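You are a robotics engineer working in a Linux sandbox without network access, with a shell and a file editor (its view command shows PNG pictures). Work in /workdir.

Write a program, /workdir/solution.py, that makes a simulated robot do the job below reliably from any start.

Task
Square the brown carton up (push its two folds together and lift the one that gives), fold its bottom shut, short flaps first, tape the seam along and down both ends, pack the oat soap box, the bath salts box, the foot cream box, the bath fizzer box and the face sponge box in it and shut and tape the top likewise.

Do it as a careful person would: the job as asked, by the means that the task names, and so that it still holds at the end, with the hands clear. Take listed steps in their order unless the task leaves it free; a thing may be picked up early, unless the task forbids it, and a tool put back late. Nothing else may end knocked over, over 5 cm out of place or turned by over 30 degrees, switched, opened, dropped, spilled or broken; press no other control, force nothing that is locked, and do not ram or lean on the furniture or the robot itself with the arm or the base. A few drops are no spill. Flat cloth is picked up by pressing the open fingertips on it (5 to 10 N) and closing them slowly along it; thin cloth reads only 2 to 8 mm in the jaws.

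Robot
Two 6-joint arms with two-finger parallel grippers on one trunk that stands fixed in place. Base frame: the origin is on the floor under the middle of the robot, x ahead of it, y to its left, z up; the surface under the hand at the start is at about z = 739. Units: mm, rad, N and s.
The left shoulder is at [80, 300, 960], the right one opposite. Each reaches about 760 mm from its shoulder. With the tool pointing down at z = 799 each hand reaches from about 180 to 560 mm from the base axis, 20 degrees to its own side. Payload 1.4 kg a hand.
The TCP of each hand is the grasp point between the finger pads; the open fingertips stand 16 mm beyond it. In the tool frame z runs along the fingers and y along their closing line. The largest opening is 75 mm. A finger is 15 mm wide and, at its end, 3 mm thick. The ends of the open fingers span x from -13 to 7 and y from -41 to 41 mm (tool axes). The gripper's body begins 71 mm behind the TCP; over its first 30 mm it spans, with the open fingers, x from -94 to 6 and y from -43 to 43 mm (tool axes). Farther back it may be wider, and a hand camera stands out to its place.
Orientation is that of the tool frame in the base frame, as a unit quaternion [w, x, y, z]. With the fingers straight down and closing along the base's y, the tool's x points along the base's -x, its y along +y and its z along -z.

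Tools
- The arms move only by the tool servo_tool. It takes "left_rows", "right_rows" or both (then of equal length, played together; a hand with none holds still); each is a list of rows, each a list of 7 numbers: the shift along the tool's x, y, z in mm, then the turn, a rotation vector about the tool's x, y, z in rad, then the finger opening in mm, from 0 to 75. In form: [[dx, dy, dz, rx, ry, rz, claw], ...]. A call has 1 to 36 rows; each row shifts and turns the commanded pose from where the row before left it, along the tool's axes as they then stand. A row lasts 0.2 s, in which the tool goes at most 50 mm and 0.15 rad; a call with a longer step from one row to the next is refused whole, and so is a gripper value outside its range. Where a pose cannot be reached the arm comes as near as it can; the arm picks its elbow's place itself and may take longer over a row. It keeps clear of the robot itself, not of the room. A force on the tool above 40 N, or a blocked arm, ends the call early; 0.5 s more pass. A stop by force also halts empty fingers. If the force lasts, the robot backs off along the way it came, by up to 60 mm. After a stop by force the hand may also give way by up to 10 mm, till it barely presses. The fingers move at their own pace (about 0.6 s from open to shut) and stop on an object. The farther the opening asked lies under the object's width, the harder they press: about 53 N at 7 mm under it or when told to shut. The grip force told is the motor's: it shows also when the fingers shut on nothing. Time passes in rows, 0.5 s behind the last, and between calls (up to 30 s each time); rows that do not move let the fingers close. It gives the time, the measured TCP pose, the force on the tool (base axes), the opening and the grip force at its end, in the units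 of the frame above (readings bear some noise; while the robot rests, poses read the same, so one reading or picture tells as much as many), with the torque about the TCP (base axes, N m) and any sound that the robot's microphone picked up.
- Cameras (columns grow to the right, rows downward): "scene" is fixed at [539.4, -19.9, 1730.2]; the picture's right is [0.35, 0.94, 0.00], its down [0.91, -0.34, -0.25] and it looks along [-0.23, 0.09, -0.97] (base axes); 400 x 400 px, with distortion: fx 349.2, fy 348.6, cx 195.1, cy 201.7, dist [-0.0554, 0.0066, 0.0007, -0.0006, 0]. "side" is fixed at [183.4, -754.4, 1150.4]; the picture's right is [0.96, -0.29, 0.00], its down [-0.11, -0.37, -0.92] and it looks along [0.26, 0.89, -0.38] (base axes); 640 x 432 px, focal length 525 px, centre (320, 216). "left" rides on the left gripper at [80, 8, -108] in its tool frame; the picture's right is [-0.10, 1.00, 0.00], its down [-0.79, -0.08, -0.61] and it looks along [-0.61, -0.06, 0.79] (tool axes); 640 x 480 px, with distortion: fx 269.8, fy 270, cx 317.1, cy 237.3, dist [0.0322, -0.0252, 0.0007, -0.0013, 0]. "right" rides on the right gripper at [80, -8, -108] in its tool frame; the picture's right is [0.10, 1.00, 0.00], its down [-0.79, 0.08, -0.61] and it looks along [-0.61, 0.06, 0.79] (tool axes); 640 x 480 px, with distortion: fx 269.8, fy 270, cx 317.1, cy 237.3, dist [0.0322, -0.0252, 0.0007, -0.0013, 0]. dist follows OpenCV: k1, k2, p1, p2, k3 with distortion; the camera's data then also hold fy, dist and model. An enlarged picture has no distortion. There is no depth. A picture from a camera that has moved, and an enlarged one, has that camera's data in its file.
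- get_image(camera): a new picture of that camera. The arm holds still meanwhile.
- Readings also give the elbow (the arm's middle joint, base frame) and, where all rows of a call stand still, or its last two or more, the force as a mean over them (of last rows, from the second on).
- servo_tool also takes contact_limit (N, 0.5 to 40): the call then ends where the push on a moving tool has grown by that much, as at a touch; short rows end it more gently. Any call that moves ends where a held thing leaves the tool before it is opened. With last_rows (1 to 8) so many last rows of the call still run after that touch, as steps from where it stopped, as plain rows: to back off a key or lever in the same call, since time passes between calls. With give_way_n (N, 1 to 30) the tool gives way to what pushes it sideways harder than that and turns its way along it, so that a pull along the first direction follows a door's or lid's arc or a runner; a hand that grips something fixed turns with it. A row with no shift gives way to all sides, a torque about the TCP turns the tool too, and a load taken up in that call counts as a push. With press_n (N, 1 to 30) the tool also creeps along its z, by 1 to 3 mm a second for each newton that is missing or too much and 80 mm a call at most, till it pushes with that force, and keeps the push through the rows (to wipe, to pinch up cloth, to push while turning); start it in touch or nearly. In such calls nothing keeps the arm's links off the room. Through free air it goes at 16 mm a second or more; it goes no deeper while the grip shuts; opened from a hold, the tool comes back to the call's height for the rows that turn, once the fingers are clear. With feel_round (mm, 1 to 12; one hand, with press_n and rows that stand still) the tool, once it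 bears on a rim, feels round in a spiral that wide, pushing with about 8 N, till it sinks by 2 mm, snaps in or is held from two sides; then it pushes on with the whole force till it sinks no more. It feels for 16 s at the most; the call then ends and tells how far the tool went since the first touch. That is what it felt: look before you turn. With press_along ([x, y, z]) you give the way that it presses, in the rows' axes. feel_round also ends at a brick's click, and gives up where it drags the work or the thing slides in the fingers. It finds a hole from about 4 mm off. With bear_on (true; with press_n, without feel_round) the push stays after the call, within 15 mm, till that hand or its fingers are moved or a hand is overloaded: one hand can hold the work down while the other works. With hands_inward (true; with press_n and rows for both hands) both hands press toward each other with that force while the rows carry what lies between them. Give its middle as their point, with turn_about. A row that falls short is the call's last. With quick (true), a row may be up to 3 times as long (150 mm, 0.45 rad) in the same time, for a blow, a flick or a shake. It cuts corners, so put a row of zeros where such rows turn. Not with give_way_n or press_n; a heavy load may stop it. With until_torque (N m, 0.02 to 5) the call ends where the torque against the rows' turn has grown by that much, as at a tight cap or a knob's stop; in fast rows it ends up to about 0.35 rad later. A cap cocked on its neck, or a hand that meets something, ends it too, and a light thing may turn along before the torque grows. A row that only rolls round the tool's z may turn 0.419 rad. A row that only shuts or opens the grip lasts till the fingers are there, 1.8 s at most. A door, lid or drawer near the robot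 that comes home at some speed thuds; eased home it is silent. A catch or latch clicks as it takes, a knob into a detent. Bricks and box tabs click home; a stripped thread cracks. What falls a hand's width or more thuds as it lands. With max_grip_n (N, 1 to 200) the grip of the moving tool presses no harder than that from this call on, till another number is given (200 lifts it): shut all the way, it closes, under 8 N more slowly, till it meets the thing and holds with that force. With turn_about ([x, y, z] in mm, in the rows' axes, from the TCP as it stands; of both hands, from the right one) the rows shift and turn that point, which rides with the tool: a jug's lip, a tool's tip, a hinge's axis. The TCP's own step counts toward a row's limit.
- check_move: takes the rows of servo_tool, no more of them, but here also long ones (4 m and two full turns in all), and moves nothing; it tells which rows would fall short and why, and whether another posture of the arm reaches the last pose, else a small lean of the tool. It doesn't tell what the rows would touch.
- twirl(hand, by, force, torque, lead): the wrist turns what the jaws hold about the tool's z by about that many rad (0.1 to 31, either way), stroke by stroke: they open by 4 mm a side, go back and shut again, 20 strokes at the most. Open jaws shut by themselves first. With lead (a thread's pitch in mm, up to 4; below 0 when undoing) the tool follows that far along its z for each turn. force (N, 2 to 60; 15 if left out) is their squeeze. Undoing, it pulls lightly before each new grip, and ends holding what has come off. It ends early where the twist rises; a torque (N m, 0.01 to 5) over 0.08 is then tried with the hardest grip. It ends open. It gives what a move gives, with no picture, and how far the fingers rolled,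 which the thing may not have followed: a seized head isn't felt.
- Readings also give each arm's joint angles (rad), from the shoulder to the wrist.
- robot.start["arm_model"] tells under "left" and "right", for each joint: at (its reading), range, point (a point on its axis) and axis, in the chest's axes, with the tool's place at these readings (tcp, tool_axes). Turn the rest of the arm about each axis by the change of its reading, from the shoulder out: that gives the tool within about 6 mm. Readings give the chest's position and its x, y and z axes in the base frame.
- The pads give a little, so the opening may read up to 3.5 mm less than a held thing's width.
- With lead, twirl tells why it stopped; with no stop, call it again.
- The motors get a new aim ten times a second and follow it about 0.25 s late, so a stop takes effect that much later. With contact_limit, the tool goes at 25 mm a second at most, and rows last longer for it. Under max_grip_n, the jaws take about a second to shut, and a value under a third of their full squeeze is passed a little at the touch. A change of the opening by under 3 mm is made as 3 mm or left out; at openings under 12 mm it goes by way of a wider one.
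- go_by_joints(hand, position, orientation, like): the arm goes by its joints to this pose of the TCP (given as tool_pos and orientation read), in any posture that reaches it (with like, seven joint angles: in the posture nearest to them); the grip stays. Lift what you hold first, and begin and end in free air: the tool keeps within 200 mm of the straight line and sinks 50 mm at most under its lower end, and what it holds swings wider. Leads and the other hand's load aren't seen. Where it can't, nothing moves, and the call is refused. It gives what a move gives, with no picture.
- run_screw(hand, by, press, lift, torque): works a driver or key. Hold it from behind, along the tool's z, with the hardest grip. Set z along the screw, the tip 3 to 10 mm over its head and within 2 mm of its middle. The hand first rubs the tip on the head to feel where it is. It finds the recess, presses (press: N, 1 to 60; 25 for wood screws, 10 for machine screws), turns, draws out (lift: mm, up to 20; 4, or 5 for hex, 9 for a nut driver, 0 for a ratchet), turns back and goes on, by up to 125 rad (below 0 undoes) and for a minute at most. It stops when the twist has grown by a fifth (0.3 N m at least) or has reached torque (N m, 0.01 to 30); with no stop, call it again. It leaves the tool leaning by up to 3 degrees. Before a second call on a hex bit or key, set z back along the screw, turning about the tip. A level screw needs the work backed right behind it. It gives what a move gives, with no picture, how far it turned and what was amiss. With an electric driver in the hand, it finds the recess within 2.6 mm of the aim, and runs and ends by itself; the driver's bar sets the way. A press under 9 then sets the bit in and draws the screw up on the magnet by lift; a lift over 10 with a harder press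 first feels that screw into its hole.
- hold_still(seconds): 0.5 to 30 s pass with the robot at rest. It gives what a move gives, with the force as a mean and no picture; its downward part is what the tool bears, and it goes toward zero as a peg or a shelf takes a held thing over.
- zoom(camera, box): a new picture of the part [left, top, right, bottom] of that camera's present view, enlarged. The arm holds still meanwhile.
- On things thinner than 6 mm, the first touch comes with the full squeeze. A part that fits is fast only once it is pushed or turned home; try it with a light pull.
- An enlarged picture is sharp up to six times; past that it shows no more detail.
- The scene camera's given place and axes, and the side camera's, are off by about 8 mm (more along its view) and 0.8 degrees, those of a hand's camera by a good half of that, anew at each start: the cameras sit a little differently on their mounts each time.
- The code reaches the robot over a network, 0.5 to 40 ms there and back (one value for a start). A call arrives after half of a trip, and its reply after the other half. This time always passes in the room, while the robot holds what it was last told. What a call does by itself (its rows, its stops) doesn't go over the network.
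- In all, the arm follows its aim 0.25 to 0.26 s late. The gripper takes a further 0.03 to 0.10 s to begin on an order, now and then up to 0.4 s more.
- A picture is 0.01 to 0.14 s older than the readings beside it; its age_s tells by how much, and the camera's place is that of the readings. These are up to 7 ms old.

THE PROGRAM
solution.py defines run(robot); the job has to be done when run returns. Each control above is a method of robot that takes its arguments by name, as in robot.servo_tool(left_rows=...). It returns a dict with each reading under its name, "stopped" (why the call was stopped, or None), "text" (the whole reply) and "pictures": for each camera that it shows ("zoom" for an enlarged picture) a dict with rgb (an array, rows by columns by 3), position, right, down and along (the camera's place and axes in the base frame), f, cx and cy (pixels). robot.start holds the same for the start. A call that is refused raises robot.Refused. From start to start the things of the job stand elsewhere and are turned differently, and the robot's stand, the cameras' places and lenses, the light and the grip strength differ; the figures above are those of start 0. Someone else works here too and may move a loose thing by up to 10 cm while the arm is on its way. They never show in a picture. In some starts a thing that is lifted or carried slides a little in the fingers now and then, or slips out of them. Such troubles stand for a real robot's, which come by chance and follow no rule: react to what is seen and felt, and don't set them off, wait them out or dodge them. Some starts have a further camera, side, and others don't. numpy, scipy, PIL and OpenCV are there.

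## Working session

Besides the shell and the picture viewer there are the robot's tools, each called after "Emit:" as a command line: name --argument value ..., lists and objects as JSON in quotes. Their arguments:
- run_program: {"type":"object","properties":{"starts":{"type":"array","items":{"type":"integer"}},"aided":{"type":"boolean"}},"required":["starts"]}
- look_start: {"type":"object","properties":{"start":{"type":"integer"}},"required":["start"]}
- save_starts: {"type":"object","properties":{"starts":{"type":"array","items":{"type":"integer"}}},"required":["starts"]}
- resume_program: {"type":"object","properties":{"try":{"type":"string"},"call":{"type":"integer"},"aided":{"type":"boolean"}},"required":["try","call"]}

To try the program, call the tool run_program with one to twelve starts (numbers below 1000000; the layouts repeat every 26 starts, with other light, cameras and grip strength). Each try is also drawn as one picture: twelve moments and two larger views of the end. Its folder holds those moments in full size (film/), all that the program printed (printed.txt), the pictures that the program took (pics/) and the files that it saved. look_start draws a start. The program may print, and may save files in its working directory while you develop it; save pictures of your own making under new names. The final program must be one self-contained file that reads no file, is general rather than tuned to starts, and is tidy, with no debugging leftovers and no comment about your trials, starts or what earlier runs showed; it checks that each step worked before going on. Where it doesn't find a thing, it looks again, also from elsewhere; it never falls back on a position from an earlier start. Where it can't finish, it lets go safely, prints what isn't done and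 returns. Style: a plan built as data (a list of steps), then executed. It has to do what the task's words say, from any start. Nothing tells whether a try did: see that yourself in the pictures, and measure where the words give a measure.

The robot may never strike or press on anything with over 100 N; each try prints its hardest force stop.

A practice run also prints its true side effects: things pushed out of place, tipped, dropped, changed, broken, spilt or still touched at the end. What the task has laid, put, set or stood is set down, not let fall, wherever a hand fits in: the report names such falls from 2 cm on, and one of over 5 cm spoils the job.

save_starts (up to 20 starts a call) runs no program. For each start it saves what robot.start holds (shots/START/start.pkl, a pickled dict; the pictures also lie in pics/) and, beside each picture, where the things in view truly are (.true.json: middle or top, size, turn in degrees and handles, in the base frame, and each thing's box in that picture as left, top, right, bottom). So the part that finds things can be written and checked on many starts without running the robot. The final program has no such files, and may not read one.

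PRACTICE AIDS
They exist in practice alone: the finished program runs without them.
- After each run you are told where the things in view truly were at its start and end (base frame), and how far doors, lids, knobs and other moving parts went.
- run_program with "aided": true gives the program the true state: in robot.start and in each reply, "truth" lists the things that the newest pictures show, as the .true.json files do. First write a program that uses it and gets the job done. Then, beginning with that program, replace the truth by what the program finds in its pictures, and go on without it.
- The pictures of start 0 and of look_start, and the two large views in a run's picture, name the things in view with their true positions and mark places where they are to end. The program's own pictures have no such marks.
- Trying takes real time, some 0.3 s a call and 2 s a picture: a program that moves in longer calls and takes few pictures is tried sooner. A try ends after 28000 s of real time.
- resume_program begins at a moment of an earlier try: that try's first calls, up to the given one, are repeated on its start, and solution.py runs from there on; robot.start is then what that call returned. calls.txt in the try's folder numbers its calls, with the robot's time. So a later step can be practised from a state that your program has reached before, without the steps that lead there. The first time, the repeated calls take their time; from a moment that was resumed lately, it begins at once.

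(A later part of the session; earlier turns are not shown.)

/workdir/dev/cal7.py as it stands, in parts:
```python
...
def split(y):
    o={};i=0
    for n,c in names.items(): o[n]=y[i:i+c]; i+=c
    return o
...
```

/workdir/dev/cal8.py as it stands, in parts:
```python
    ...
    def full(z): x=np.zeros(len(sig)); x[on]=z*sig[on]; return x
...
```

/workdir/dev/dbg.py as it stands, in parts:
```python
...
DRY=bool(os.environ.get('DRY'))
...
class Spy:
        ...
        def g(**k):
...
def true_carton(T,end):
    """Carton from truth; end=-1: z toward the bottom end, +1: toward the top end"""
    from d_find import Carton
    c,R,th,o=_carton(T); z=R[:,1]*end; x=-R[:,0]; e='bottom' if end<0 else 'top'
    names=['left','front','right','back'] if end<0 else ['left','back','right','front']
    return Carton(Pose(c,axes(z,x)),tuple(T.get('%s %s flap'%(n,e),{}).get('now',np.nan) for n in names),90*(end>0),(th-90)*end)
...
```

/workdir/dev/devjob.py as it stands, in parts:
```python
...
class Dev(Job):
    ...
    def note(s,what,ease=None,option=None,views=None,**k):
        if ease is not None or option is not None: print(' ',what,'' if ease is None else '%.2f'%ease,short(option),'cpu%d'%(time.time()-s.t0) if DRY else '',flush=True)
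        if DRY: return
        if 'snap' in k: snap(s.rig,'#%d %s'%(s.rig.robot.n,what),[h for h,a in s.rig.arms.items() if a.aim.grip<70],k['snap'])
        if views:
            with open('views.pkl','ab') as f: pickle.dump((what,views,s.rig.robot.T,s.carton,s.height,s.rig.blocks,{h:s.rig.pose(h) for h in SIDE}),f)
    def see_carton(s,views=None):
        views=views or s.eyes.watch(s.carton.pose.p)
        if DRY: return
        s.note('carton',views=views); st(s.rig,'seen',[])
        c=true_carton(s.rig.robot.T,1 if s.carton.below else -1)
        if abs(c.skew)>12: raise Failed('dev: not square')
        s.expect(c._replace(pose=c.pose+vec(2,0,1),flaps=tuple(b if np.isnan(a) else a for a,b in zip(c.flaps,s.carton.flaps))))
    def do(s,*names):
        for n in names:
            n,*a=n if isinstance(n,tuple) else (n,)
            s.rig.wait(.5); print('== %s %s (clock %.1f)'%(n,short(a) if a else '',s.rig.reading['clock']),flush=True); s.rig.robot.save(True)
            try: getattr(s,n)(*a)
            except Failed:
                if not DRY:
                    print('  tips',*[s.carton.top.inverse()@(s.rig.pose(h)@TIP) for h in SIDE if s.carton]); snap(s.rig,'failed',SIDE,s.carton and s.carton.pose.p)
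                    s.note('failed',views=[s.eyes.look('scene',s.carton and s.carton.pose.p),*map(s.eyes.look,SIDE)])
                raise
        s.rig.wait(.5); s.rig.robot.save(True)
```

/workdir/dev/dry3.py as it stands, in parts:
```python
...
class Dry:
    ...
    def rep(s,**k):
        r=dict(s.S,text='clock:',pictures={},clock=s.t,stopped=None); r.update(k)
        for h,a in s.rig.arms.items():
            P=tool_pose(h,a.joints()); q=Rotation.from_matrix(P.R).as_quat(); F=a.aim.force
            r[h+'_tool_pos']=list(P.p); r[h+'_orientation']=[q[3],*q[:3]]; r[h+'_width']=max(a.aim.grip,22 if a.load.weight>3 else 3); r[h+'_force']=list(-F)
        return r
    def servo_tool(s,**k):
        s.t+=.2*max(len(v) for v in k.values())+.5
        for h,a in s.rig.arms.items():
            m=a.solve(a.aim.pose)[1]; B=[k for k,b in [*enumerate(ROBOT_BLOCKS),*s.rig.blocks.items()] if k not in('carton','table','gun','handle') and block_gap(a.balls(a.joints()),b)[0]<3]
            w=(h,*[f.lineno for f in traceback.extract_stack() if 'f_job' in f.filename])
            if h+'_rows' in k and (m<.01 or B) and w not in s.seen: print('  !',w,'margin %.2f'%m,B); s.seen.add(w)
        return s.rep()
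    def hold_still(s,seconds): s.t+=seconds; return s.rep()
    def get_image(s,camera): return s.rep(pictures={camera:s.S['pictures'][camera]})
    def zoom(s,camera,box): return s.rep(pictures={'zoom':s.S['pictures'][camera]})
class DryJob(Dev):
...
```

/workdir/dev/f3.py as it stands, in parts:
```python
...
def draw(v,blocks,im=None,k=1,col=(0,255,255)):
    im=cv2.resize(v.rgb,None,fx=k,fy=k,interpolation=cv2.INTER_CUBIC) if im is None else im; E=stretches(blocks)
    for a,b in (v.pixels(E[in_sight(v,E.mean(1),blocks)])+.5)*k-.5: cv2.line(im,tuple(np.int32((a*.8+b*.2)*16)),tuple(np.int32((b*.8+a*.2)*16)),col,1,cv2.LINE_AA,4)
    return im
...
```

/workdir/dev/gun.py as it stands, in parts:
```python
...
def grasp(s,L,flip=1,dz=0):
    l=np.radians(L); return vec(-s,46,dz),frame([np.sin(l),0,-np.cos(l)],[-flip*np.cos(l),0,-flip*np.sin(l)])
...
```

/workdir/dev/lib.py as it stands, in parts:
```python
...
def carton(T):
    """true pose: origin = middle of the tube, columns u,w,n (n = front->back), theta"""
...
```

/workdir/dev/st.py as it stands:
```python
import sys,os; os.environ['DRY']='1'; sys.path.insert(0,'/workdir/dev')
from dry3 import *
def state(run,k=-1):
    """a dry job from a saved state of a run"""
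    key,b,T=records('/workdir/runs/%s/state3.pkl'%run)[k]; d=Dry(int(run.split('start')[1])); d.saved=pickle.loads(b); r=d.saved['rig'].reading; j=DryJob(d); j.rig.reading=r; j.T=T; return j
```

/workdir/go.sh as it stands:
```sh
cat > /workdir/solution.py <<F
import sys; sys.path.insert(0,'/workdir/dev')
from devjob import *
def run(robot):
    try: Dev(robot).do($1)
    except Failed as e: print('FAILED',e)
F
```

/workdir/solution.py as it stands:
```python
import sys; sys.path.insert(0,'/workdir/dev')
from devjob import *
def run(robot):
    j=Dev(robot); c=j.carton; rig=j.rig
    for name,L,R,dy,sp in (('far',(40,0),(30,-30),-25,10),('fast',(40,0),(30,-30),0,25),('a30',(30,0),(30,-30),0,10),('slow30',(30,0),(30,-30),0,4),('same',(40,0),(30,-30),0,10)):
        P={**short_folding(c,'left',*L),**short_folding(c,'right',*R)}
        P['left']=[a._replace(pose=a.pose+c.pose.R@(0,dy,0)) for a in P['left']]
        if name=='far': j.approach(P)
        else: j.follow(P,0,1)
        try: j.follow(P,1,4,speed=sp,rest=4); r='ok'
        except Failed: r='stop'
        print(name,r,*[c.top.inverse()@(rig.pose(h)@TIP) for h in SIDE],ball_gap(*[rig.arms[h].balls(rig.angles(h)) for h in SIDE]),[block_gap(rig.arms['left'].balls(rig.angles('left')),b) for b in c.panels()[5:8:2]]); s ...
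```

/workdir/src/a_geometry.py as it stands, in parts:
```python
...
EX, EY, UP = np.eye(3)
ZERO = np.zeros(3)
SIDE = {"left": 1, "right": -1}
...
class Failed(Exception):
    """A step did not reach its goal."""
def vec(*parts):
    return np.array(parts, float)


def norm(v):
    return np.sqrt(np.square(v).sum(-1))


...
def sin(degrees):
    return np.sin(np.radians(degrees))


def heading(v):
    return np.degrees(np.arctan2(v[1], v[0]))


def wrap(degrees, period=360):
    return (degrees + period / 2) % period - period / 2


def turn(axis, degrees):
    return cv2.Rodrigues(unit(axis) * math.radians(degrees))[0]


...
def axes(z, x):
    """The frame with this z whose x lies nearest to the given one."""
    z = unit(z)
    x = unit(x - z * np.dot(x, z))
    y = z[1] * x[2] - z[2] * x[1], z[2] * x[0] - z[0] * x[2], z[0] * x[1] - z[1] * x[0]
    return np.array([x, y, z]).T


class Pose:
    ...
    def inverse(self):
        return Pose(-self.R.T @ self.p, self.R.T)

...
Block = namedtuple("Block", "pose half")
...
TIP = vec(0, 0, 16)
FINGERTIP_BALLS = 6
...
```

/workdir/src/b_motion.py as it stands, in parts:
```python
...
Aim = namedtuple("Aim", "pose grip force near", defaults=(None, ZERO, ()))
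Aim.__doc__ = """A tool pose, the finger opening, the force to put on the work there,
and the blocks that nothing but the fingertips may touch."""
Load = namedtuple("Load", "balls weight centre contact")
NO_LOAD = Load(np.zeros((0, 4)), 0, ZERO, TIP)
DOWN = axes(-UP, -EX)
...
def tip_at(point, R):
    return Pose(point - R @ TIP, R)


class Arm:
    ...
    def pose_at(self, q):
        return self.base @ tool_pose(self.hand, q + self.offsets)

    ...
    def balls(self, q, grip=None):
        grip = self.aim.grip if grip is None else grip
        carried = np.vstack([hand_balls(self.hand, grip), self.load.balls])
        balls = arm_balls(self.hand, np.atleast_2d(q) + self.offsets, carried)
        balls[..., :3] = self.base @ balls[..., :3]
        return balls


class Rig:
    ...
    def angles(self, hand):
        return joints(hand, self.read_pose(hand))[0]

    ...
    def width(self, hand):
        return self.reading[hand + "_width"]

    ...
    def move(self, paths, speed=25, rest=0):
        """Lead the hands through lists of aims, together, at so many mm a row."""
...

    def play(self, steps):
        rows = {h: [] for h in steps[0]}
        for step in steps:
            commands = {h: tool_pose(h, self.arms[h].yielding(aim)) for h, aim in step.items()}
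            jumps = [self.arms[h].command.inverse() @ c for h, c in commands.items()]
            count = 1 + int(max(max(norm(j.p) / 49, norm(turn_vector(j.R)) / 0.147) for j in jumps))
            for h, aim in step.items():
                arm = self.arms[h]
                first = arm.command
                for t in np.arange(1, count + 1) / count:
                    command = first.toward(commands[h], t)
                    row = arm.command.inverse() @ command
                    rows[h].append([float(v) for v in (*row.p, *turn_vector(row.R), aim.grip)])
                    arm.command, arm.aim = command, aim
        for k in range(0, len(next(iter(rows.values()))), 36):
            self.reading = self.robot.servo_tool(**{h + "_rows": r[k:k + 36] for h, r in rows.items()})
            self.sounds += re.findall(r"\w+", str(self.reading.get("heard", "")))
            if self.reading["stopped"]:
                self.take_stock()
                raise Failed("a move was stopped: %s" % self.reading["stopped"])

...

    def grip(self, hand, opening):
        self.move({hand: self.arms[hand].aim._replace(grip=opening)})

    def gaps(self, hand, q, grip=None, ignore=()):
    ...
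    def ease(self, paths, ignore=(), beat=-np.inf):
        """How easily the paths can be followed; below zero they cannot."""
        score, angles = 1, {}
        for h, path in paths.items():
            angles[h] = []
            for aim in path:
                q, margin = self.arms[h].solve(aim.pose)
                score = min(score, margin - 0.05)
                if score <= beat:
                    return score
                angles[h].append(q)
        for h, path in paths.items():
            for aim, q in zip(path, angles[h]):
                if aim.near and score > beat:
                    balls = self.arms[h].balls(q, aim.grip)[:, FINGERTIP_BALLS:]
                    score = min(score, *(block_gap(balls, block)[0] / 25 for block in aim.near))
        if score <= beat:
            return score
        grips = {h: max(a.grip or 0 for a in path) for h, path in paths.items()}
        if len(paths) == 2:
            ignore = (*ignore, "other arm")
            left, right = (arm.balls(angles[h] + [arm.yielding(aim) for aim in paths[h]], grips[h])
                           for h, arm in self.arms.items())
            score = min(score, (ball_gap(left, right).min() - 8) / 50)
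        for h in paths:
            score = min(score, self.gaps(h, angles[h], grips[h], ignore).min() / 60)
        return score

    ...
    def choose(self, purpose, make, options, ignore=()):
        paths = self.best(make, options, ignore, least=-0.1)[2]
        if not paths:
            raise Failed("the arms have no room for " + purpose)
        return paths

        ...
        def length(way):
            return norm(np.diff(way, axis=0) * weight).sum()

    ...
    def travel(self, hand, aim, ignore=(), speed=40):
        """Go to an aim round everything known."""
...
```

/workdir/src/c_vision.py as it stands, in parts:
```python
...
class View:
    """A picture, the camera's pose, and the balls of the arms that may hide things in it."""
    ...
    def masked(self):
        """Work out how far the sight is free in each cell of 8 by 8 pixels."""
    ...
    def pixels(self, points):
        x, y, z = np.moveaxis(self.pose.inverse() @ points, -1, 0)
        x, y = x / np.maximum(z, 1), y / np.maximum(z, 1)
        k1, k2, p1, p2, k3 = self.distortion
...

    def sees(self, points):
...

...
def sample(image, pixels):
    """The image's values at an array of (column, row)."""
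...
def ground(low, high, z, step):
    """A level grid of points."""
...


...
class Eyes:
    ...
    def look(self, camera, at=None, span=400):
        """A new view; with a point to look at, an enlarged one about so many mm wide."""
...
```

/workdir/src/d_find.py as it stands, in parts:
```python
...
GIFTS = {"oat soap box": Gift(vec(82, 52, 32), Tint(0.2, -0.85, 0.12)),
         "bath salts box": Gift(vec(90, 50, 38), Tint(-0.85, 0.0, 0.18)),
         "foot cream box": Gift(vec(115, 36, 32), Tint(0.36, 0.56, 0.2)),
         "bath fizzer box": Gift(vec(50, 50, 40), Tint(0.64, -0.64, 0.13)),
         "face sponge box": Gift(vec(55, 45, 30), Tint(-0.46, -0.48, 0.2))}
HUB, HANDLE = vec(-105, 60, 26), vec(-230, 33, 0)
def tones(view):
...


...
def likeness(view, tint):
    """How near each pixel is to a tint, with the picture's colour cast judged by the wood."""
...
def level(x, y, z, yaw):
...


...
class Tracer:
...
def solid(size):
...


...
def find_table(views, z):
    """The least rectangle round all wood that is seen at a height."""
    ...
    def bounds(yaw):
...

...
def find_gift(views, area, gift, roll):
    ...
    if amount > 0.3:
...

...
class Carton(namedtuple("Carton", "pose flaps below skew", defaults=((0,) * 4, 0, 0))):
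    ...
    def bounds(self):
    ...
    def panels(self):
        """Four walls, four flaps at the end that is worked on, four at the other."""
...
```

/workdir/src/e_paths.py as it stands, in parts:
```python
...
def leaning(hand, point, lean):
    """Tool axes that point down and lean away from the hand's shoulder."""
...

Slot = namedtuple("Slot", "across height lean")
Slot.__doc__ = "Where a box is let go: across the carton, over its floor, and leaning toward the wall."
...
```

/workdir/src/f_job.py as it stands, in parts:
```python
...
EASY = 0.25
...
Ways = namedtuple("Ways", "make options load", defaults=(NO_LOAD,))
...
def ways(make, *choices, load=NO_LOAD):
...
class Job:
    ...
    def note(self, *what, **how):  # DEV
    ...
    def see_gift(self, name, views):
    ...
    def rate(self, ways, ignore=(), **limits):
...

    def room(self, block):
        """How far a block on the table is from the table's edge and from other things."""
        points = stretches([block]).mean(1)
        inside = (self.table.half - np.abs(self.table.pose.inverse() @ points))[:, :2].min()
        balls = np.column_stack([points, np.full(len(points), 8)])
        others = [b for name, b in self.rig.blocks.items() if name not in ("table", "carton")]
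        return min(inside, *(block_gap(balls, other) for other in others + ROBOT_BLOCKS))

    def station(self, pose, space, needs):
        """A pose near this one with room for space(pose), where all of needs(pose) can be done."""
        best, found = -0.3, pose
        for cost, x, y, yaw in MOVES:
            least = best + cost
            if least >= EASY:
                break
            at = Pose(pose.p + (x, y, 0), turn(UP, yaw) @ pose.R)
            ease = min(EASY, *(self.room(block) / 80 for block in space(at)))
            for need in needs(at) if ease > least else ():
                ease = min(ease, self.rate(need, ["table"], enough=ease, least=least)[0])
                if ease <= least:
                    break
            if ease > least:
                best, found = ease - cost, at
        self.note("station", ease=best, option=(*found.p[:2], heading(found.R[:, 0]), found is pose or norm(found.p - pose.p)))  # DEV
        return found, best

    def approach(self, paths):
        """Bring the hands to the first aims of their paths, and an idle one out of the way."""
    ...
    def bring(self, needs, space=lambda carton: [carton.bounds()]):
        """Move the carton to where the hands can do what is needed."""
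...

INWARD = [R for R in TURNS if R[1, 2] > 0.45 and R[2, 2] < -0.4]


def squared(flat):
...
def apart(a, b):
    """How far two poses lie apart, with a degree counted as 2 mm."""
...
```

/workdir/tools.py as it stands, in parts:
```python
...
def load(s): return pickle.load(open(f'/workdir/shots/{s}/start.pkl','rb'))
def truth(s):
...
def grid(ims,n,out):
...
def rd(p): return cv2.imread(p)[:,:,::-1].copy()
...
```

```bash
cd /workdir && python3 - <<'E'
p='src/e_paths.py'; s=open(p).read()
s=s[:s.index('Slot = namedtuple')]+'''Slot = namedtuple("Slot", "side height")
Slot.__doc__ = "Where a box is let go: toward which long wall of the carton, and how far over its floor."
FLOOR, BRIM = -45, 126


def facings(box):
    """A box in each of its turns in which the jaws span its y."""
    turned = [Block(box.pose @ level(0, 0, 0, 90 * k), box.half[[k % 2, 1 - k % 2, 2]]) for k in (0, 2, 1, 3)]
    return [box for box in turned if box.half[1] < 30]


def gift_grasp(half, tilt, cant=0):
    """The tool pose on a box, tilted about the jaws' line and canted about the box's length."""
    R = turn(EX, cant) @ turn(EY, tilt) @ axes(-UP, EX)
    return tip_at(vec(-1.4 * tilt if abs(tilt) < 10 else 6 * sin(tilt), 0, half[2] - 19), R)


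def gift_load(half, grasp):
    corners = np.array(list(itertools.product(*zip(8 - half, half - 8))))
    return Load(np.column_stack([grasp.inverse() @ corners, np.full(8, 10)]), 1, grasp.inverse().p, TIP)


def picking(box, hand, grasp, near):
    pose, wide = box.pose @ grasp, 2 * box.half[1] + 20
    return {hand: [Aim(pose + 60 * UP, wide, ZERO, near), Aim(pose, wide, ZERO, near)]}


def entering(carton, hand, pose, hang, entry):
    """Down between the flaps to a tool pose in the carton; over them the tool leans outward by entry."""
    near = [Block(at, half + (2, 3, 0)) for at, half in carton.panels()[:8]]

    def aim(z, inward, lean):
        at = carton.pose @ (pose + (0, -inward * pose.p[1], z - pose.p[2]))
        return Aim(Pose(at.p, leaning(hand, at.p, lean) @ leaning(hand, at.p, 0).T @ at.R), 0, ZERO, near)

    return {hand: [aim(BRIM + hang + 22, 0.3, entry), aim(BRIM - 5, 0.3, 0.6 * entry),
                   aim(BRIM - 55, 0.3, 0.15 * entry), aim(pose.p[2] + 15, 0, 0), aim(pose.p[2], 0, 0)]}


def placing(carton, half, slot, hand, tilt, lean, yaw, entry):
    box = Pose((0, slot.side * (24 + 1.15 * lean), FLOOR + slot.height + half[2]),
               turn(EX, slot.side * lean) @ turn(UP, yaw))
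    return entering(carton, hand, box @ gift_grasp(half, tilt), 2 * half[2] + half[0] * sin(entry), entry)


def spreading(carton, across, hand, yaw, entry):
    """The shut fingers go down between the two outer boxes."""
    return entering(carton, hand, tip_at(vec(0, across, FLOOR + 21), turn(UP, yaw) @ DOWN), 20, entry)
'''
open(p,'w').write(s)

p='src/b_motion.py'; s=open(p).read()
s=s.replace("def play(self, steps):","def play(self, steps, **options):").replace("r[k:k + 36] for h, r in rows.items()})","r[k:k + 36] for h, r in rows.items()}, **options)")
s=s.replace('''    def grip(self, hand, opening):
        self.move({hand: self.arms[hand].aim._replace(grip=opening)})
''','''    def grip(self, hand, opening, force=200):
        self.play([{hand: self.arms[hand].aim._replace(grip=opening)}] * 3, max_grip_n=force)

    def lag(self, hand, aim):
        contact = self.arms[hand].load.contact
        return aim.pose @ contact - self.pose(hand) @ contact

    def steer(self, hand, path, speed):
        """Follow a path aim by aim, making up for where the soft arm comes to rest; gives the last lag."""
        trim = ZERO
        for aim in path:
            self.move({hand: aim._replace(pose=aim.pose + trim)}, speed, rest=1)
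            lag = self.lag(hand, aim)
            if norm(lag) > 20:
                raise Failed("the %s hand has met something on its way" % hand)
            trim = np.clip(trim + 0.7 * lag, -8, 8)
        return lag
''')
s=s.replace("[:, FINGERTIP_BALLS:]","[:, 0 if aim.grip else FINGERTIP_BALLS:]").replace("nothing but the fingertips may touch","nothing but shut fingertips may touch")
open(p,'w').write(s)

p='src/f_job.py'; s=open(p).read()
s=s.replace('''

INWARD = [R''','''
    # ------------------------------------------------------------ packing

    @staticmethod
    def placings(carton, name, hand):
        return ways(functools.partial(placing, carton, GIFTS[name].size / 2, SLOTS[name], hand),
                    (0, -8), (12, 5, 0), (0, 180), (20, 0))

    def make_ready(self):
        """Move the open carton to where one hand, if possible the left, reaches into it."""
        def needs(hand, carton):
            return [self.placings(carton, name, hand) for name in SLOTS]

        for self.packer in SIDE:
            _, ease = self.station(self.carton.pose, lambda at: [self.carton._replace(pose=at).bounds()],
                                   lambda at: needs(self.packer, self.carton._replace(pose=at)), -0.05)
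            if ease > -0.05:
                break
        self.bring(functools.partial(needs, self.packer))

    def pickings(self, name, box, hand, tilt, cant=0):
        near = [block for other, block in self.rig.blocks.items() if other != name]
        return picking(box, hand, gift_grasp(box.half, tilt, cant), near)

    def packings(self, name, box):
        into = self.placings(self.carton, name, self.packer)

        def both(box, tilt, *option):
            path = placing(self.carton, box.half, SLOTS[name], self.packer, tilt, *option)[self.packer]
            return {self.packer: self.pickings(name, box, self.packer, tilt)[self.packer] + path}
        return Ways(both, [(facing, *option) for option in into.options for facing in facings(box)])

    def take(self, name, box, hand, tilt, cant=0):
        """Look at a box from just over it, grip it lightly and lift it."""
        rig = self.rig
        self.approach(self.pickings(name, box, hand, tilt, cant))
        self.see_gift(name, [self.eyes.look(hand)])
        seen = min(facings(rig.blocks[name]), key=lambda facing: apart(facing.pose, box.pose))
        self.note("seen", option=(seen.pose.p - box.pose.p, apart(seen.pose, box.pose)))  # DEV
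        if apart(seen.pose, box.pose) > 30:
            raise Failed("the %s has been moved" % name)
        over, low = self.pickings(name, seen, hand, tilt, cant)[hand]
        lag = rig.steer(hand, [low._replace(pose=low.pose + 28 * UP), low], 12)
        rig.grip(hand, 0, GENTLY)
        self.note("grip", option=lag, snap=None)  # DEV
        if not -5 < rig.width(hand) - 2 * box.half[1] < 3 + abs(cant) / 2:
            raise Failed("the fingers have missed the " + name)
        rig.arms[hand].load = gift_load(box.half, gift_grasp(box.half, tilt, cant))
        del rig.blocks[name]
        rig.move({hand: Aim(over.pose, 0)}, 15)

    def fetch(self, name):
        """Set a box that is hard to reach down where the packing hand can take it from above."""
        rig, box = self.rig, self.rig.blocks[name]
        grasps = sorted(itertools.product(range(-60, 61, 15), (0, 12, -12, 24, -24, 36, -36)),
                        key=lambda grasp: abs(grasp[0]) + 4 * abs(grasp[1]))
        ease, option, _ = self.rate(Ways(functools.partial(self.pickings, name),
                                         [(f, h, *grasp) for grasp in grasps for h in SIDE for f in facings(box)]),
                                    rig.blocks, enough=0.12, least=-0.1)
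        if not option:
            raise Failed("the %s is out of reach" % name)
        box, hand, *grasp = option

        def both(x, y, yaw, facing):
            there = Block(level(x, y, self.height + box.half[2], yaw), box.half)
            if facing < len(facings(there)) and self.room(there, name) > 25:
                return self.pickings(name, there, hand, *grasp), self.pickings(name, facings(there)[facing], self.packer, 0)

        best = 0, None
        for spot in SPOTS:
            pair = both(*spot)
            ease = min(rig.ease(paths, (*rig.blocks, "other arm"), best[0]) for paths in pair) if pair else 0
            if ease > best[0]:
                best = ease, pair[0][hand], spot
            if ease > EASY:
                break
        self.note("fetch", best[0], (hand, *grasp, best[-1]))  # DEV
        if not best[1]:
            raise Failed("there is no room to set the %s down" % name)
        over, low = best[1]
        self.take(name, box, hand, *grasp)
        rig.travel(hand, Aim(over.pose, 0))
        rig.move({hand: Aim(low.pose, 0)}, 10, rest=1)
        self.release(hand, low.grip)
        rig.move({hand: over})
        self.gifts[name] = low.pose @ gift_grasp(box.half, *grasp).inverse()
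        self.see_gift(name, [self.eyes.look(hand)])

    def release(self, hand, opening):
        self.rig.arms[hand].load = NO_LOAD
        self.rig.grip(hand, opening, GENTLY)
        self.rig.grip(hand, opening)

    def pack(self, name):
        rig, hand = self.rig, self.packer
        if self.rate(self.packings(name, rig.blocks[name]), rig.blocks, enough=0.05)[0] < 0.05:
            self.fetch(name)
        ease, option, paths = self.rate(self.packings(name, rig.blocks[name]), rig.blocks, enough=EASY, least=-0.1)
        if not paths:
            raise Failed("the arm has no room for packing the " + name)
        self.note("pack", ease, option[1:])  # DEV
        self.take(name, option[0], hand, option[1])
        path = paths[hand][2:]
        rig.travel(hand, path[0])
        self.note("hover", views=[self.eyes.look(hand)])  # DEV
        lag = rig.steer(hand, path[1:], 14)
        self.note("low", option=lag, snap=None)  # DEV
        wide = 2 * option[0].half[1] + 7
        self.release(hand, wide)
        rig.move({hand: [Aim(aim.pose, wide) for aim in path[-2::-1]]}, 14)
        self.note("placed", views=[self.eyes.look(hand)], inside=1)  # DEV
        self.packed += (name,)
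        self.see_carton()

    def spread(self):
        """Open the fingers between the two outer boxes, which slides them to the walls."""
        rig, hand = self.rig, self.packer
        across = self.gap_middle()  # DEV
        path = self.choose("the gap in the carton", ways(functools.partial(spreading, self.carton, across, hand),
                                                         (0, 180), (20, 0)))[hand]
        self.approach({hand: path})
        lag = rig.steer(hand, path[1:], 14)
        self.note("in gap", option=lag, snap=None)  # DEV
        middle = self.carton.pose.R @ (0, -1 - across, 0)
        rig.move({hand: [Aim(path[-1].pose + t * middle, 38 * t) for t in (0.35, 0.55, 0.75, 0.88, 1)]}, rest=3)
        self.note("spread", snap=None, views=[self.eyes.look(hand)], inside=1)  # DEV
        rig.move({hand: [Aim(aim.pose + middle, 20) for aim in path[::-1]]}, 14)
        self.see_carton()


GENTLY = 10
SLOTS = {"bath salts box": Slot(-1, 10), "oat soap box": Slot(1, 12), "foot cream box": Slot(0, 14),
         "face sponge box": Slot(-1, 44), "bath fizzer box": Slot(1, 38)}
SPOTS = sorted(itertools.product(range(260, 561, 40), range(-400, 441, 40), range(0, 360, 30), range(4)),
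               key=lambda spot: math.hypot(spot[0] - 380, spot[1] - 100))
INWARD = [R''')
s=s.replace('def room(self, block):','def room(self, block, own="carton"):').replace('if name not in ("table", "carton")]','if name not in ("table", own)]')
s=s.replace("def station(self, pose, space, needs):","def station(self, pose, space, needs, best=-0.3):").replace("best, found = -0.3, pose","found = pose")
open(p,'w').write(s)
p='dev/devjob.py'; s=open(p).read()
s=s.replace('''        if views:
''','''        if 'inside' in k:
            T=s.rig.robot.T; s.seenT={**getattr(s,'seenT',{}),**T}
            try: c=true_carton(T,1).pose
            except Exception: c=s.carton.pose+vec(-2,0,-1)
            print('   in:',*['%s %s %d'%(n.split()[1],(c.inverse()@T[n]['centre']).round().astype(int),wrap(T[n].get('yaw',0)-heading(c.R[:,0]),180)) for n in GIFTS if n in T and norm(c.p-T[n]['centre'])<120])
        if views:
''')
s=s.replace('''    def do(s''','''    def gap_middle(s):
        if DRY: return -8
        y=[((s.carton.pose+vec(-2,0,-1)).inverse()@s.seenT[n]['centre'])[1] for n in list(SLOTS)[:2]]; return sum(y)/2-.5
    def do(s''')
open(p,'w').write(s)
E
cat > dev/t1.py <<'E'
import sys; sys.path.insert(0,'/workdir/dev')
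from st import *
j=state('070_start4'); N=list(SLOTS)
try: j.do('make_ready',('pack',N[0]),('pack',N[1]),'spread',*[('pack',n) for n in N[2:]])
except Failed as e: print(e)
E
python3 dev/t1.py
```

```text
== make_ready  (clock 0.5)
  station 0.11 (382 -65.5 49.9 170) cpu10
  station 0.11 (382 -65.5 49.9 170) cpu22
  slide  (1 (0.444 (40 45)) (-0.0718 (10 55))) cpu22
  slide  (0.6 (0.388 (25 30)) (0.462 (10 45))) cpu23
  station 0.14 (370 -73.5 46.7 72.1) cpu26
  slide  (1 (0.431 (40 45)) (-0.296 (10 55))) cpu26
  slide  (0.6 (0.481 (40 45)) (0.2 (10 45))) cpu27
  station 0.15 (394 -49.5 53.1 40) cpu28
  slide  (1 (0.45 (40 45)) (0.2 (10 45))) cpu28
== pack (bath salts box) (clock 57.7)
  fetch 0.65 (left 15 0 (380 160 180 0)) cpu29
  seen  ([0. 0. 0.] 0) cpu29Traceback (most recent call last):
  File "/workdir/dev/t1.py", line 4, in <module>
    try: j.do('make_ready',('pack',N[0]),('pack',N[1]),'spread',*[('pack',n) for n in N[2:]])
         ~~~~^^^^^^^^^^^^^^^^^^^^^^^^^^^^^^^^^^^^^^^^^^^^^^^^^^^^^^^^^^^^^^^^^^^^^^^^^^^^^^^^
  File "/workdir/dev/devjob.py", line 43, in do
    try: getattr(s,n)(*a)
         ~~~~~~~~~~~~^^^^
  File "/workdir/src/f_job.py", line 550, in pack
    self.fetch(name)
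    ~~~~~~~~~~^^^^^^
  File "/workdir/src/f_job.py", line 534, in fetch
    self.take(name, box, hand, *grasp)
    ~~~~~~~~~^^^^^^^^^^^^^^^^^^^^^^^^^
  File "/workdir/src/f_job.py", line 497, in take
    rig.grip(hand, 0, GENTLY)
    ~~~~~~~~^^^^^^^^^^^^^^^^^
  File "/workdir/src/b_motion.py", line 145, in grip
    self.play([{hand: self.arms[hand].aim._replace(grip=opening)}] * 3, max_grip_n=force)
    ~~~~~~~~~^^^^^^^^^^^^^^^^^^^^^^^^^^^^^^^^^^^^^^^^^^^^^^^^^^^^^^^^^^^^^^^^^^^^^^^^^^^^
  File "/workdir/src/b_motion.py", line 134, in play
    self.reading = self.robot.servo_tool(**{h + "_rows": r[k:k + 36] for h, r in rows.items()}, **options)
                   ~~~~~~~~~~~~~~~~~~~~~^^^^^^^^^^^^^^^^^^^^^^^^^^^^^^^^^^^^^^^^^^^^^^^^^^^^^^^^^^^^^^^^^^
  File "/workdir/dev/dbg.py", line 38, in g
    r=f(**k)
  File "/workdir/dev/dry3.py", line 16, in servo_tool
    s.t+=.2*max(len(v) for v in k.values())+.5
            ~~~^^^^^^^^^^^^^^^^^^^^^^^^^^^^
  File "/workdir/dev/dry3.py", line 16, in <genexpr>
    s.t+=.2*max(len(v) for v in k.values())+.5
                ~~~^^^
TypeError: object of type 'int' has no len()
```

```bash
cd /workdir && python3 - <<'E'
p='dev/dry3.py'; s=open(p).read()
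s=s.replace("def servo_tool(s,**k):","def servo_tool(s,max_grip_n=200,**k):")
s=s.replace('''s.seen.add(w)
        return s.rep()''','''s.seen.add(w)
        if max_grip_n<100:
            h=list(k)[0][:-5]; a=s.rig.arms[h].aim; B=[b for n,b in s.rig.blocks.items() if n in GIFTS and norm(b.pose.p-a.pose.p)<40]
            if B and a.grip==0: return s.rep()|{h+'_width':2*B[0].half[np.abs(a.pose.R[:,1]@B[0].pose.R).argmax()]}
        return s.rep()''')
s=s.replace("if k not in('carton','table','gun','handle')","if k not in('carton','table','gun','handle',*GIFTS)")
open(p,'w').write(s)
E
python3 dev/t1.py | tail -n +10
```

```text
  slide  (1 (0.45 (40 45)) (0.2 (10 45))) cpu29
== pack (bath salts box) (clock 57.7)
  fetch 0.65 (left 15 0 (380 160 180 0)) cpu29
  seen  ([0. 0. 0.] 0) cpu29
  grip  [ 0. -0.  0.] cpu29
  pack 0.31 (0 12 0 20) cpu29
  seen  ([0. 0. 0.] 0) cpu29
  grip  [ 0. -0.  0.] cpu29
  low  [-0.  0.  0.] cpu30
== pack (oat soap box) (clock 106.0)
  fetch 0.52 (left 15 0 (380 160 180 0)) cpu30
  seen  ([0. 0. 0.] 0) cpu30
  grip  [-0.  0.  0.] cpu30
  pack 0.25 (-8 0 0 20) cpu30
  seen  ([0. 0. 0.] 0) cpu30
  grip  [ 0. -0.  0.] cpu30
  low  [-0.  0. -0.] cpu30
== spread  (clock 155.9)
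  the gap in the carton 0.05 (180 20) cpu30
  in gap  [ 0.  0. -0.] cpu31
== pack (foot cream box) (clock 177.8)
  fetch 0.27 (left -15 12 (340 120 210 0)) cpu31
  seen  ([0. 0. 0.] 0) cpu31
  ! ('left', 550, 534, 496) margin 0.25 ['gift tray']
  grip  [-0.  0.  0.] cpu31
  pack 0.28 (0 12 180 20) cpu31
  seen  ([0. 0. 0.] 0) cpu31
  grip  [ 0. -0.  0.] cpu31
  low  [ 0. -0. -0.] cpu31
== pack (face sponge box) (clock 230.3)
  fetch 0.42 (left 45 0 (380 160 90 2)) cpu32
  seen  ([0. 0. 0.] 0) cpu32
  grip  [-0.  0.  0.] cpu32
  pack 0.27 (0 12 0 20) cpu32
  seen  ([0. 0. 0.] 0) cpu32
  grip  [-0. -0.  0.] cpu32
  low  [ 0. -0. -0.] cpu32
== pack (bath fizzer box) (clock 283.0)
  fetch 0.51 (left 45 12 (380 160 90 2)) cpu33
  seen  ([0. 0. 0.] 0) cpu33
  grip  [-0. -0.  0.] cpu33
  pack 0.29 (0 5 180 20) cpu33
  seen  ([0. 0. 0.] 0) cpu33
  grip  [ 0. -0.  0.] cpu33
  low  [ 0. -0. -0.] cpu33
```

```bash
cd /workdir && sed -i 's/FLOOR + 21/FLOOR + 23/' src/e_paths.py && sh go.sh "'make_ready',*[('pack',n) for n in list(SLOTS)[:2]],'spread',*[('pack',n) for n in list(SLOTS)[2:]]"
```

```text
(no output)
```

Emit:
resume_program --try "070_start4" --call 303 --aided true

```text
start 4: the program ran to its end; ended at 711 s after 47 calls; force stops 0; side effects: parcel salts was dropped, not set down; bath salts box was let fall 11 cm into its place; picture: runs/074_start4/film.png
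truly, at the start (base frame, mm): brown carton middle [420.0, -104.0, 738.0], turned -93.0 degrees; oat soap box middle [530.0, 124.0, 759.0], turned 3.0 degrees; brown carton inside top [375.0, -101.0, 815.0], turned -93.0 degrees; bath salts box middle [524.0, 213.0, 762.0], turned 8.0 degrees; foot cream box middle [625.0, 177.0, 759.0], turned -83.0 degrees; bath fizzer box middle [709.0, 139.0, 763.0], turned -89.0 degrees; face sponge box middle [699.0, 228.0, 758.0], turned -80.0 degrees; brown carton left bottom flap middle [337.0, -64.0, 745.0], turned to 0.0 degrees (shut 90.0, open 0.0); brown carton front bottom flap middle [331.0, -99.0, 738.0], turned to 0.0 degrees (shut 90.0, open 0.0); brown carton left wall middle [422.0, -69.0, 745.0], turned to 2.0 degrees (shut 90.0, open 0.0); brown carton back bottom flap middle [322.0, -248.0, 747.0], turned to 0.0 degrees (shut 90.0, open 0.0); brown carton back wall middle [411.0, -254.0, 747.0], turned to 178.0 degrees (shut 90.0, open 0.0); brown carton right bottom flap middle [324.0, -283.0, 741.0], turned to -0.0 degrees (shut 90.0, open 0.0); brown carton left top flap middle [507.0, -74.0, 745.0], turned to 0.0 degrees (shut 90.0, open 0.0); brown carton front top flap middle [508.0, -109.0, 738.0], turned to 0.0 degrees (shut 90.0, open 0.0); brown carton right wall middle [409.0, -289.0, 741.0], turned to 2.0 degrees (shut 90.0, open 0.0)
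truly, at the end (base frame, mm): brown carton middle [452.0, -77.0, 789.0], turned -116.0 degrees; oat soap box middle [530.0, 124.0, 759.0], turned 3.0 degrees; brown carton inside top [383.0, -44.0, 744.0], turned -116.0 degrees; bath salts box middle [406.0, -63.0, 763.0], turned -121.0 degrees; foot cream box middle [625.0, 177.0, 759.0], turned -83.0 degrees; bath fizzer box middle [709.0, 139.0, 763.0], turned -89.0 degrees; face sponge box middle [699.0, 228.0, 758.0], turned -80.0 degrees; brown carton front top flap middle [452.0, -77.0, 878.0], turned to 0.8 degrees (shut 90.0, open 0.0); brown carton back top flap middle [311.0, -16.0, 878.0], turned to 0.9 degrees (shut 90.0, open 0.0); brown carton left top flap middle [430.0, 54.0, 874.0], turned to 0.0 degrees (shut 90.0, open 0.0); brown carton right top flap middle [333.0, -147.0, 874.0], turned to -0.0 degrees (shut 90.0, open 0.0); brown carton back wall middle [311.0, -16.0, 789.0], turned to 92.5 degrees (shut 90.0, open 0.0); brown carton left wall middle [430.0, 54.0, 789.0], turned to 87.5 degrees (shut 90.0, open 0.0); brown carton right wall middle [333.0, -147.0, 789.0], turned to 87.5 degrees (shut 90.0, open 0.0); brown carton front bottom flap middle [418.0, -60.0, 738.0], turned to 89.9 degrees (shut 90.0, open 0.0); brown carton back bottom flap middle [345.0, -33.0, 738.0], turned to 90.0 degrees (shut 90.0, open 0.0)
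truly, parts that move: brown carton left bottom flap turns from 90 (shut) to 0 (open) degrees: 0 at the start, 0 to 90 on the way, 89.9 at the end; brown carton front bottom flap turns from 90 (shut) to 0 (open) degrees: 0 at the start, 0 to 90.3 on the way, 89.9 at the end; brown carton left wall turns from 90 (shut) to 0 (open) degrees: 2 at the start, 2 to 87.5 on the way, 87.5 at the end; brown carton back bottom flap turns from 90 (shut) to 0 (open) degrees: 0 at the start, 0 to 90.3 on the way, 90 at the end; brown carton back wall turns from 90 (shut) to 0 (open) degrees: 178 at the start, 92.5 to 178 on the way, 92.5 at the end; brown carton right bottom flap turns from 90 (shut) to 0 (open) degrees: -0 at the start, -0 to 90 on the way, 89.9 at the end; brown carton left top flap turns from 90 (shut) to 0 (open) degrees: 0 at the start, 0 to 0 on the way, 0 at the end; brown carton front top flap turns from 90 (shut) to 0 (open) degrees: 0 at the start, 0 to 1.1 on the way, 0.8 at the end
== make_ready  (clock 606.5)
  station 0.11 (382 -65.5 49.9 170) 
  station 0.11 (382 -65.5 49.9 170) 
  slide  (1 (0.444 (40 45)) (-0.0718 (10 55))) 
  slide  (0.6 (0.388 (25 30)) (0.462 (10 45))) 
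seen c[ 433 -118  789] az62 w89 th87.4 kb90 lb90 rb90
  station 0.14 (375 -37.9 62.3 100) 
  slide  (1 (0.526 (40 45)) (0.331 (10 45))) 
seen c[382 -47 789] az64 w89 th87.4 lb90 rb90
  station 0.19 (384 -47 64.7 0) 
== pack (bath salts box) (clock 671.4)
  fetch 0.48 (left 15 0 (380 160 150 0)) 
  seen  ([25.  3.  0.] 26.6) 
  grip  [-3.  0. -1.] 
#24 grip L e[1 1 0] F[0 0 1] w50 c[382 -47 789] az64 w89 th87.4 kb90 fb90 lb90
  pack 0.30 (0 12 0 20) 
  seen  ([10. -1.  0.] 26) 
  grip  [-2.  1.  1.] 
#37 grip L e[ 1  1 -3] F[0 0 0] w50 c[382 -47 789] az65 w89 th87.4 kb90 fb90 lb90
  >> stopped in row 7 (left hand): the held thing left the tool; the commanded pose is now the measured one
  tips [  1.  -32.3  58.2] [-268.7   24.3  182.6]
failed L e[0 0 0] F[ 0 -1  0] w22 R e[0 0 0] F[0 0 0] w75 c[382 -46 789] az63 w90 th87.5 kb90 fb90
FAILED a move was stopped: stopped in row 7 (left hand): the held thing left the tool; the commanded pose is now the measured one
```

```bash
cd /workdir && ls runs/074_start4/pics/*left.png; python3 tools.py 3 0.8 $(ls runs/074_start4/pics/*left.png | tail -5)
```

```text
runs/074_start4/pics/359_left.png
runs/074_start4/pics/368_left.png
runs/074_start4/pics/373_left.png
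runs/074_start4/pics/384_left.png
runs/074_start4/pics/386_left.png
runs/074_start4/pics/393_left.png
runs/074_start4/pics/398_left.png
```

View /workdir/v/a.png

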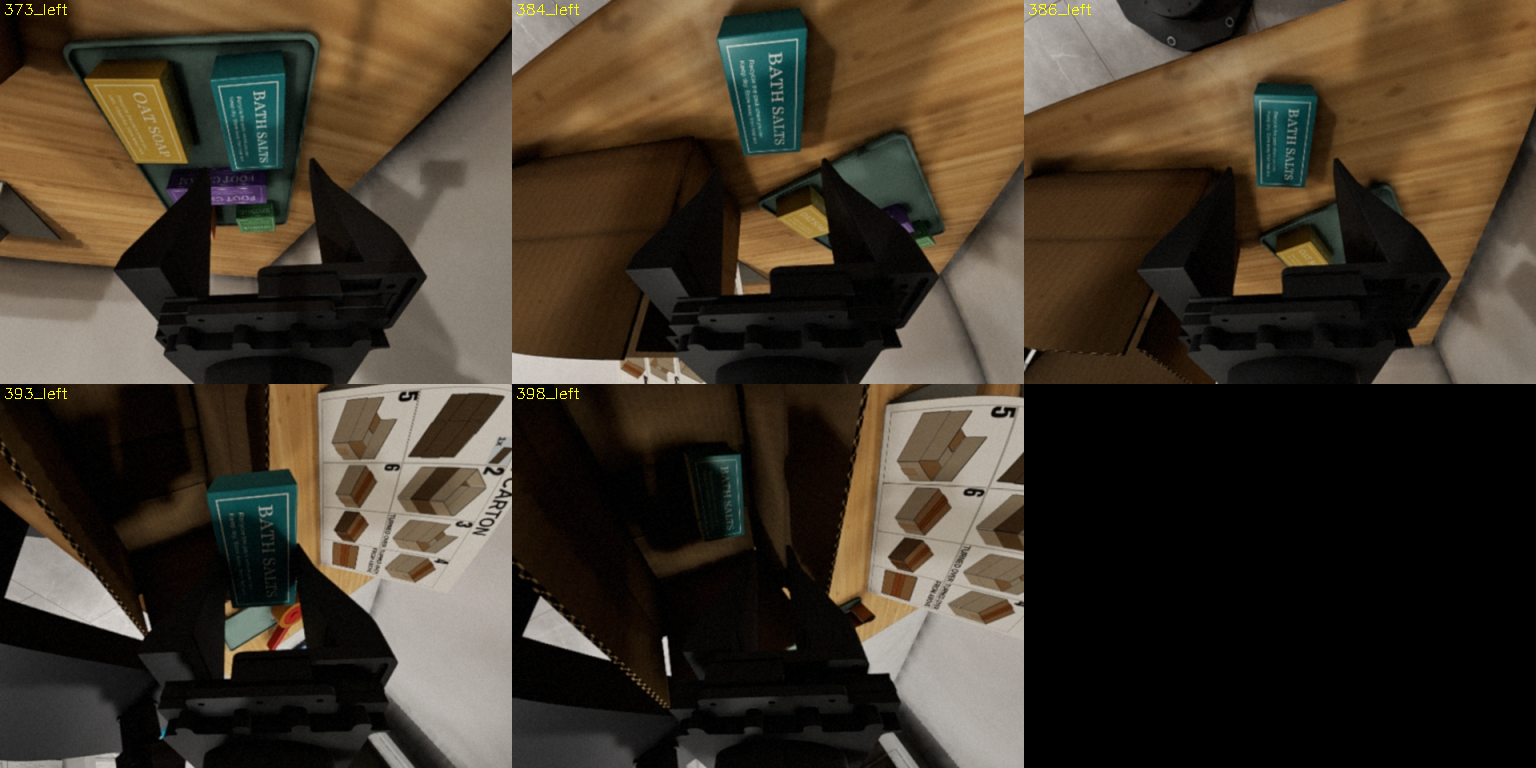

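```bash
cd /workdir && cat >> dev/st.py <<'E'
import json
from f3 import draw,crop
def view(j,run,name):
    """a calibrated view of a run's picture (only its own hand is masked)"""
    f='/workdir/runs/%s/pics/%s'%(run,name); d=json.load(open(f+'.json')); d=d.get('camera',d); d['rgb']=tools.rd(f+'.png'); c=name.split('_')[1].replace('zoom','scene'); e=j.eyes
    v=View(c,d,np.array([[0,0,-5000,1.]]))
    if c in SIDE: q=e.angles(v); v.pose=j.rig.arms[c].pose_at(q)@e.mounts[c]; v.balls=j.rig.arms[c].balls(q,70)[0]
    v.pose=v.pose@e.slips[c]; return v.masked()
E
python3 - <<'E'
import sys; sys.path.insert(0,'dev')
from st import *
j=state('074_start4'); g=GIFTS['bath salts box']; ims=[]; L=[]
for n in ('373_left','384_left','386_left'):
    v=view(j,'074_start4',n); p,a=spot([v],g.tint,j.table,26,30); P=find_gift([v],j.table,g,j.gun@HUB); print(p,a,P.p,heading(P.R[:,0]))
    ims.append(draw(v,solid(g.size)(P))[:300,60:460]); L.append(np.dstack([(255*likeness(v,g.tint)).astype(np.uint8)]*3)[:300,60:460])
tools.grid(ims+L,3,'v/a.png')
E
```

```text
[577.2 205.8 764.1] 0.8191637413369285 [552.1 216.1 764.1] 7.935810577652145
[326.5 186.7 764.1] 0.7815315003196398 [347.  176.6 764.1] 157.01374343469766
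[327.6 191.6 764.1] 0.7744774199608299 [356.7 175.2 764.1] 148.88435236438968
```

View /workdir/v/a.png

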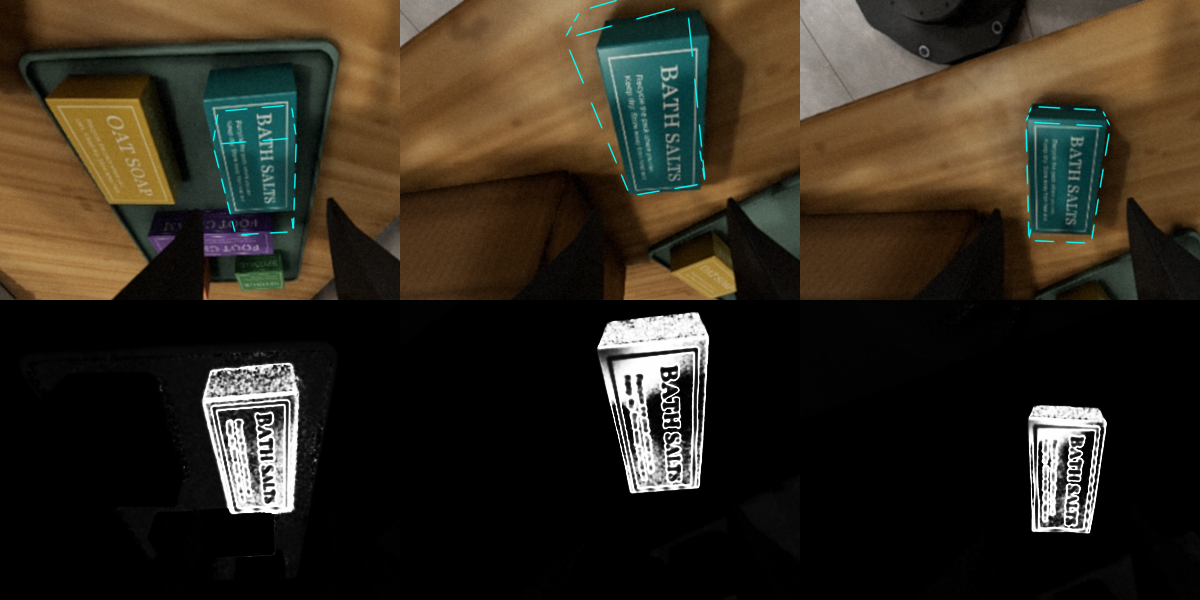

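```bash
cd /workdir && cat > dev/sets.py <<'E'
import sys; sys.path.insert(0,'/workdir/dev')
from st import *
def surveys():
    """(name, main views, all views, truth, height)"""
    for f in sorted(glob.glob('/workdir/cal/[0-9]*.pkl')):
        V,T,e,z,m=pickle.load(open(f,'rb')); yield f.split('/')[-1][:-4],V[1:4]+V[10:12]+V[18:],V,T,z
    for f in sorted(glob.glob('/workdir/runs/*/views.pkl')):
        with open(f,'rb') as h: r=pickle.load(h)
        if r[0]=='survey' and r[2]: yield f.split('/')[-2],r[1][:7],r[1],{**tools.truth(int(f.split('start')[1].split('/')[0])%26),**r[2]},r[4]
E
python3 - <<'E'
import sys; sys.path.insert(0,'dev')
from sets import *
C={n:[] for n in [*GIFTS,'gift tray']}
for name,M,V,T,z in surveys():
    for n in C:
        if n not in T: continue
        P=level(*T[n]['centre'],T[n]['yaw']); h=vec(*T[n]['size'])/2
        pts=P@ground(-.8*h,.8*h,h[2],2 if n in GIFTS else 8).reshape(-1,3)
        for v in V:
            s=v.sees(pts)
            if s.mean()>.9:
                t=sample(tones(v),v.pixels(pts[s])); c=t[:,0]-t[:,1]+1j*(t[:,2]-t[:,1]); c=c[np.argsort(abs(c))]
                k=c[int(len(c)*(.8 if n in GIFTS else .3)):][:len(c)//10].mean(); C[n].append((abs(k),np.degrees(np.angle(k))%360))
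    if '19' in name:
        tb=find_table(V,z); print(tb.pose.p,tb.half,[spot(M,g.tint,tb,23,30) for g in list(GIFTS.values())[:1]]); tools.grid([cv2.resize(draw(v,[tb]),None,fx=.7,fy=.7) for v in M[2:5]],3,'v/a.png')
for n,c in C.items(): print(n,len(c),np.percentile(c,(2,15,50,85,98),axis=0).T*[[100],[1]], n in GIFTS and (abs(complex(*GIFTS[n].tint[:2])),np.degrees(np.angle(complex(*GIFTS[n].tint[:2])))%360))
E
```

```text
[640.3 191.2 691.2] [397.3 608.7  50. ] [(array([ 594.3, -435.6,  764.2]), np.float64(0.3987576911846797))]
oat soap box 159 [[ 63.   74.   85.1  98.3 106.1]
 [278.4 281.1 282.9 285.4 286.8]] (0.873212459828649, np.float64(283.2405199151872))
bath salts box 159 [[ 56.2  69.9  87.1 106.1 117.9]
 [173.8 176.4 179.4 183.4 187.1]] (0.85, np.float64(180.0))
foot cream box 159 [[49.8 55.4 62.7 71.8 79.8]
 [46.9 50.6 58.2 63.1 70.9]] (0.6657326790837296, np.float64(57.264773727892404))
bath fizzer box 160 [[ 62.5  76.   87.4  97.2 104.9]
 [308.  310.9 313.4 316.6 321.6]] (0.9050966799187808, np.float64(315.0))
face sponge box 163 [[ 50.   57.4  65.3  74.8  79.9]
 [214.4 219.2 225.3 232.8 236.6]] (0.6648308055437865, np.float64(226.2188752351313))
gift tray 108 [[  4.7  10.5  18.   24.4  28.3]
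 [ 11.6  59.1 151.7 221.4 328.1]] False
```

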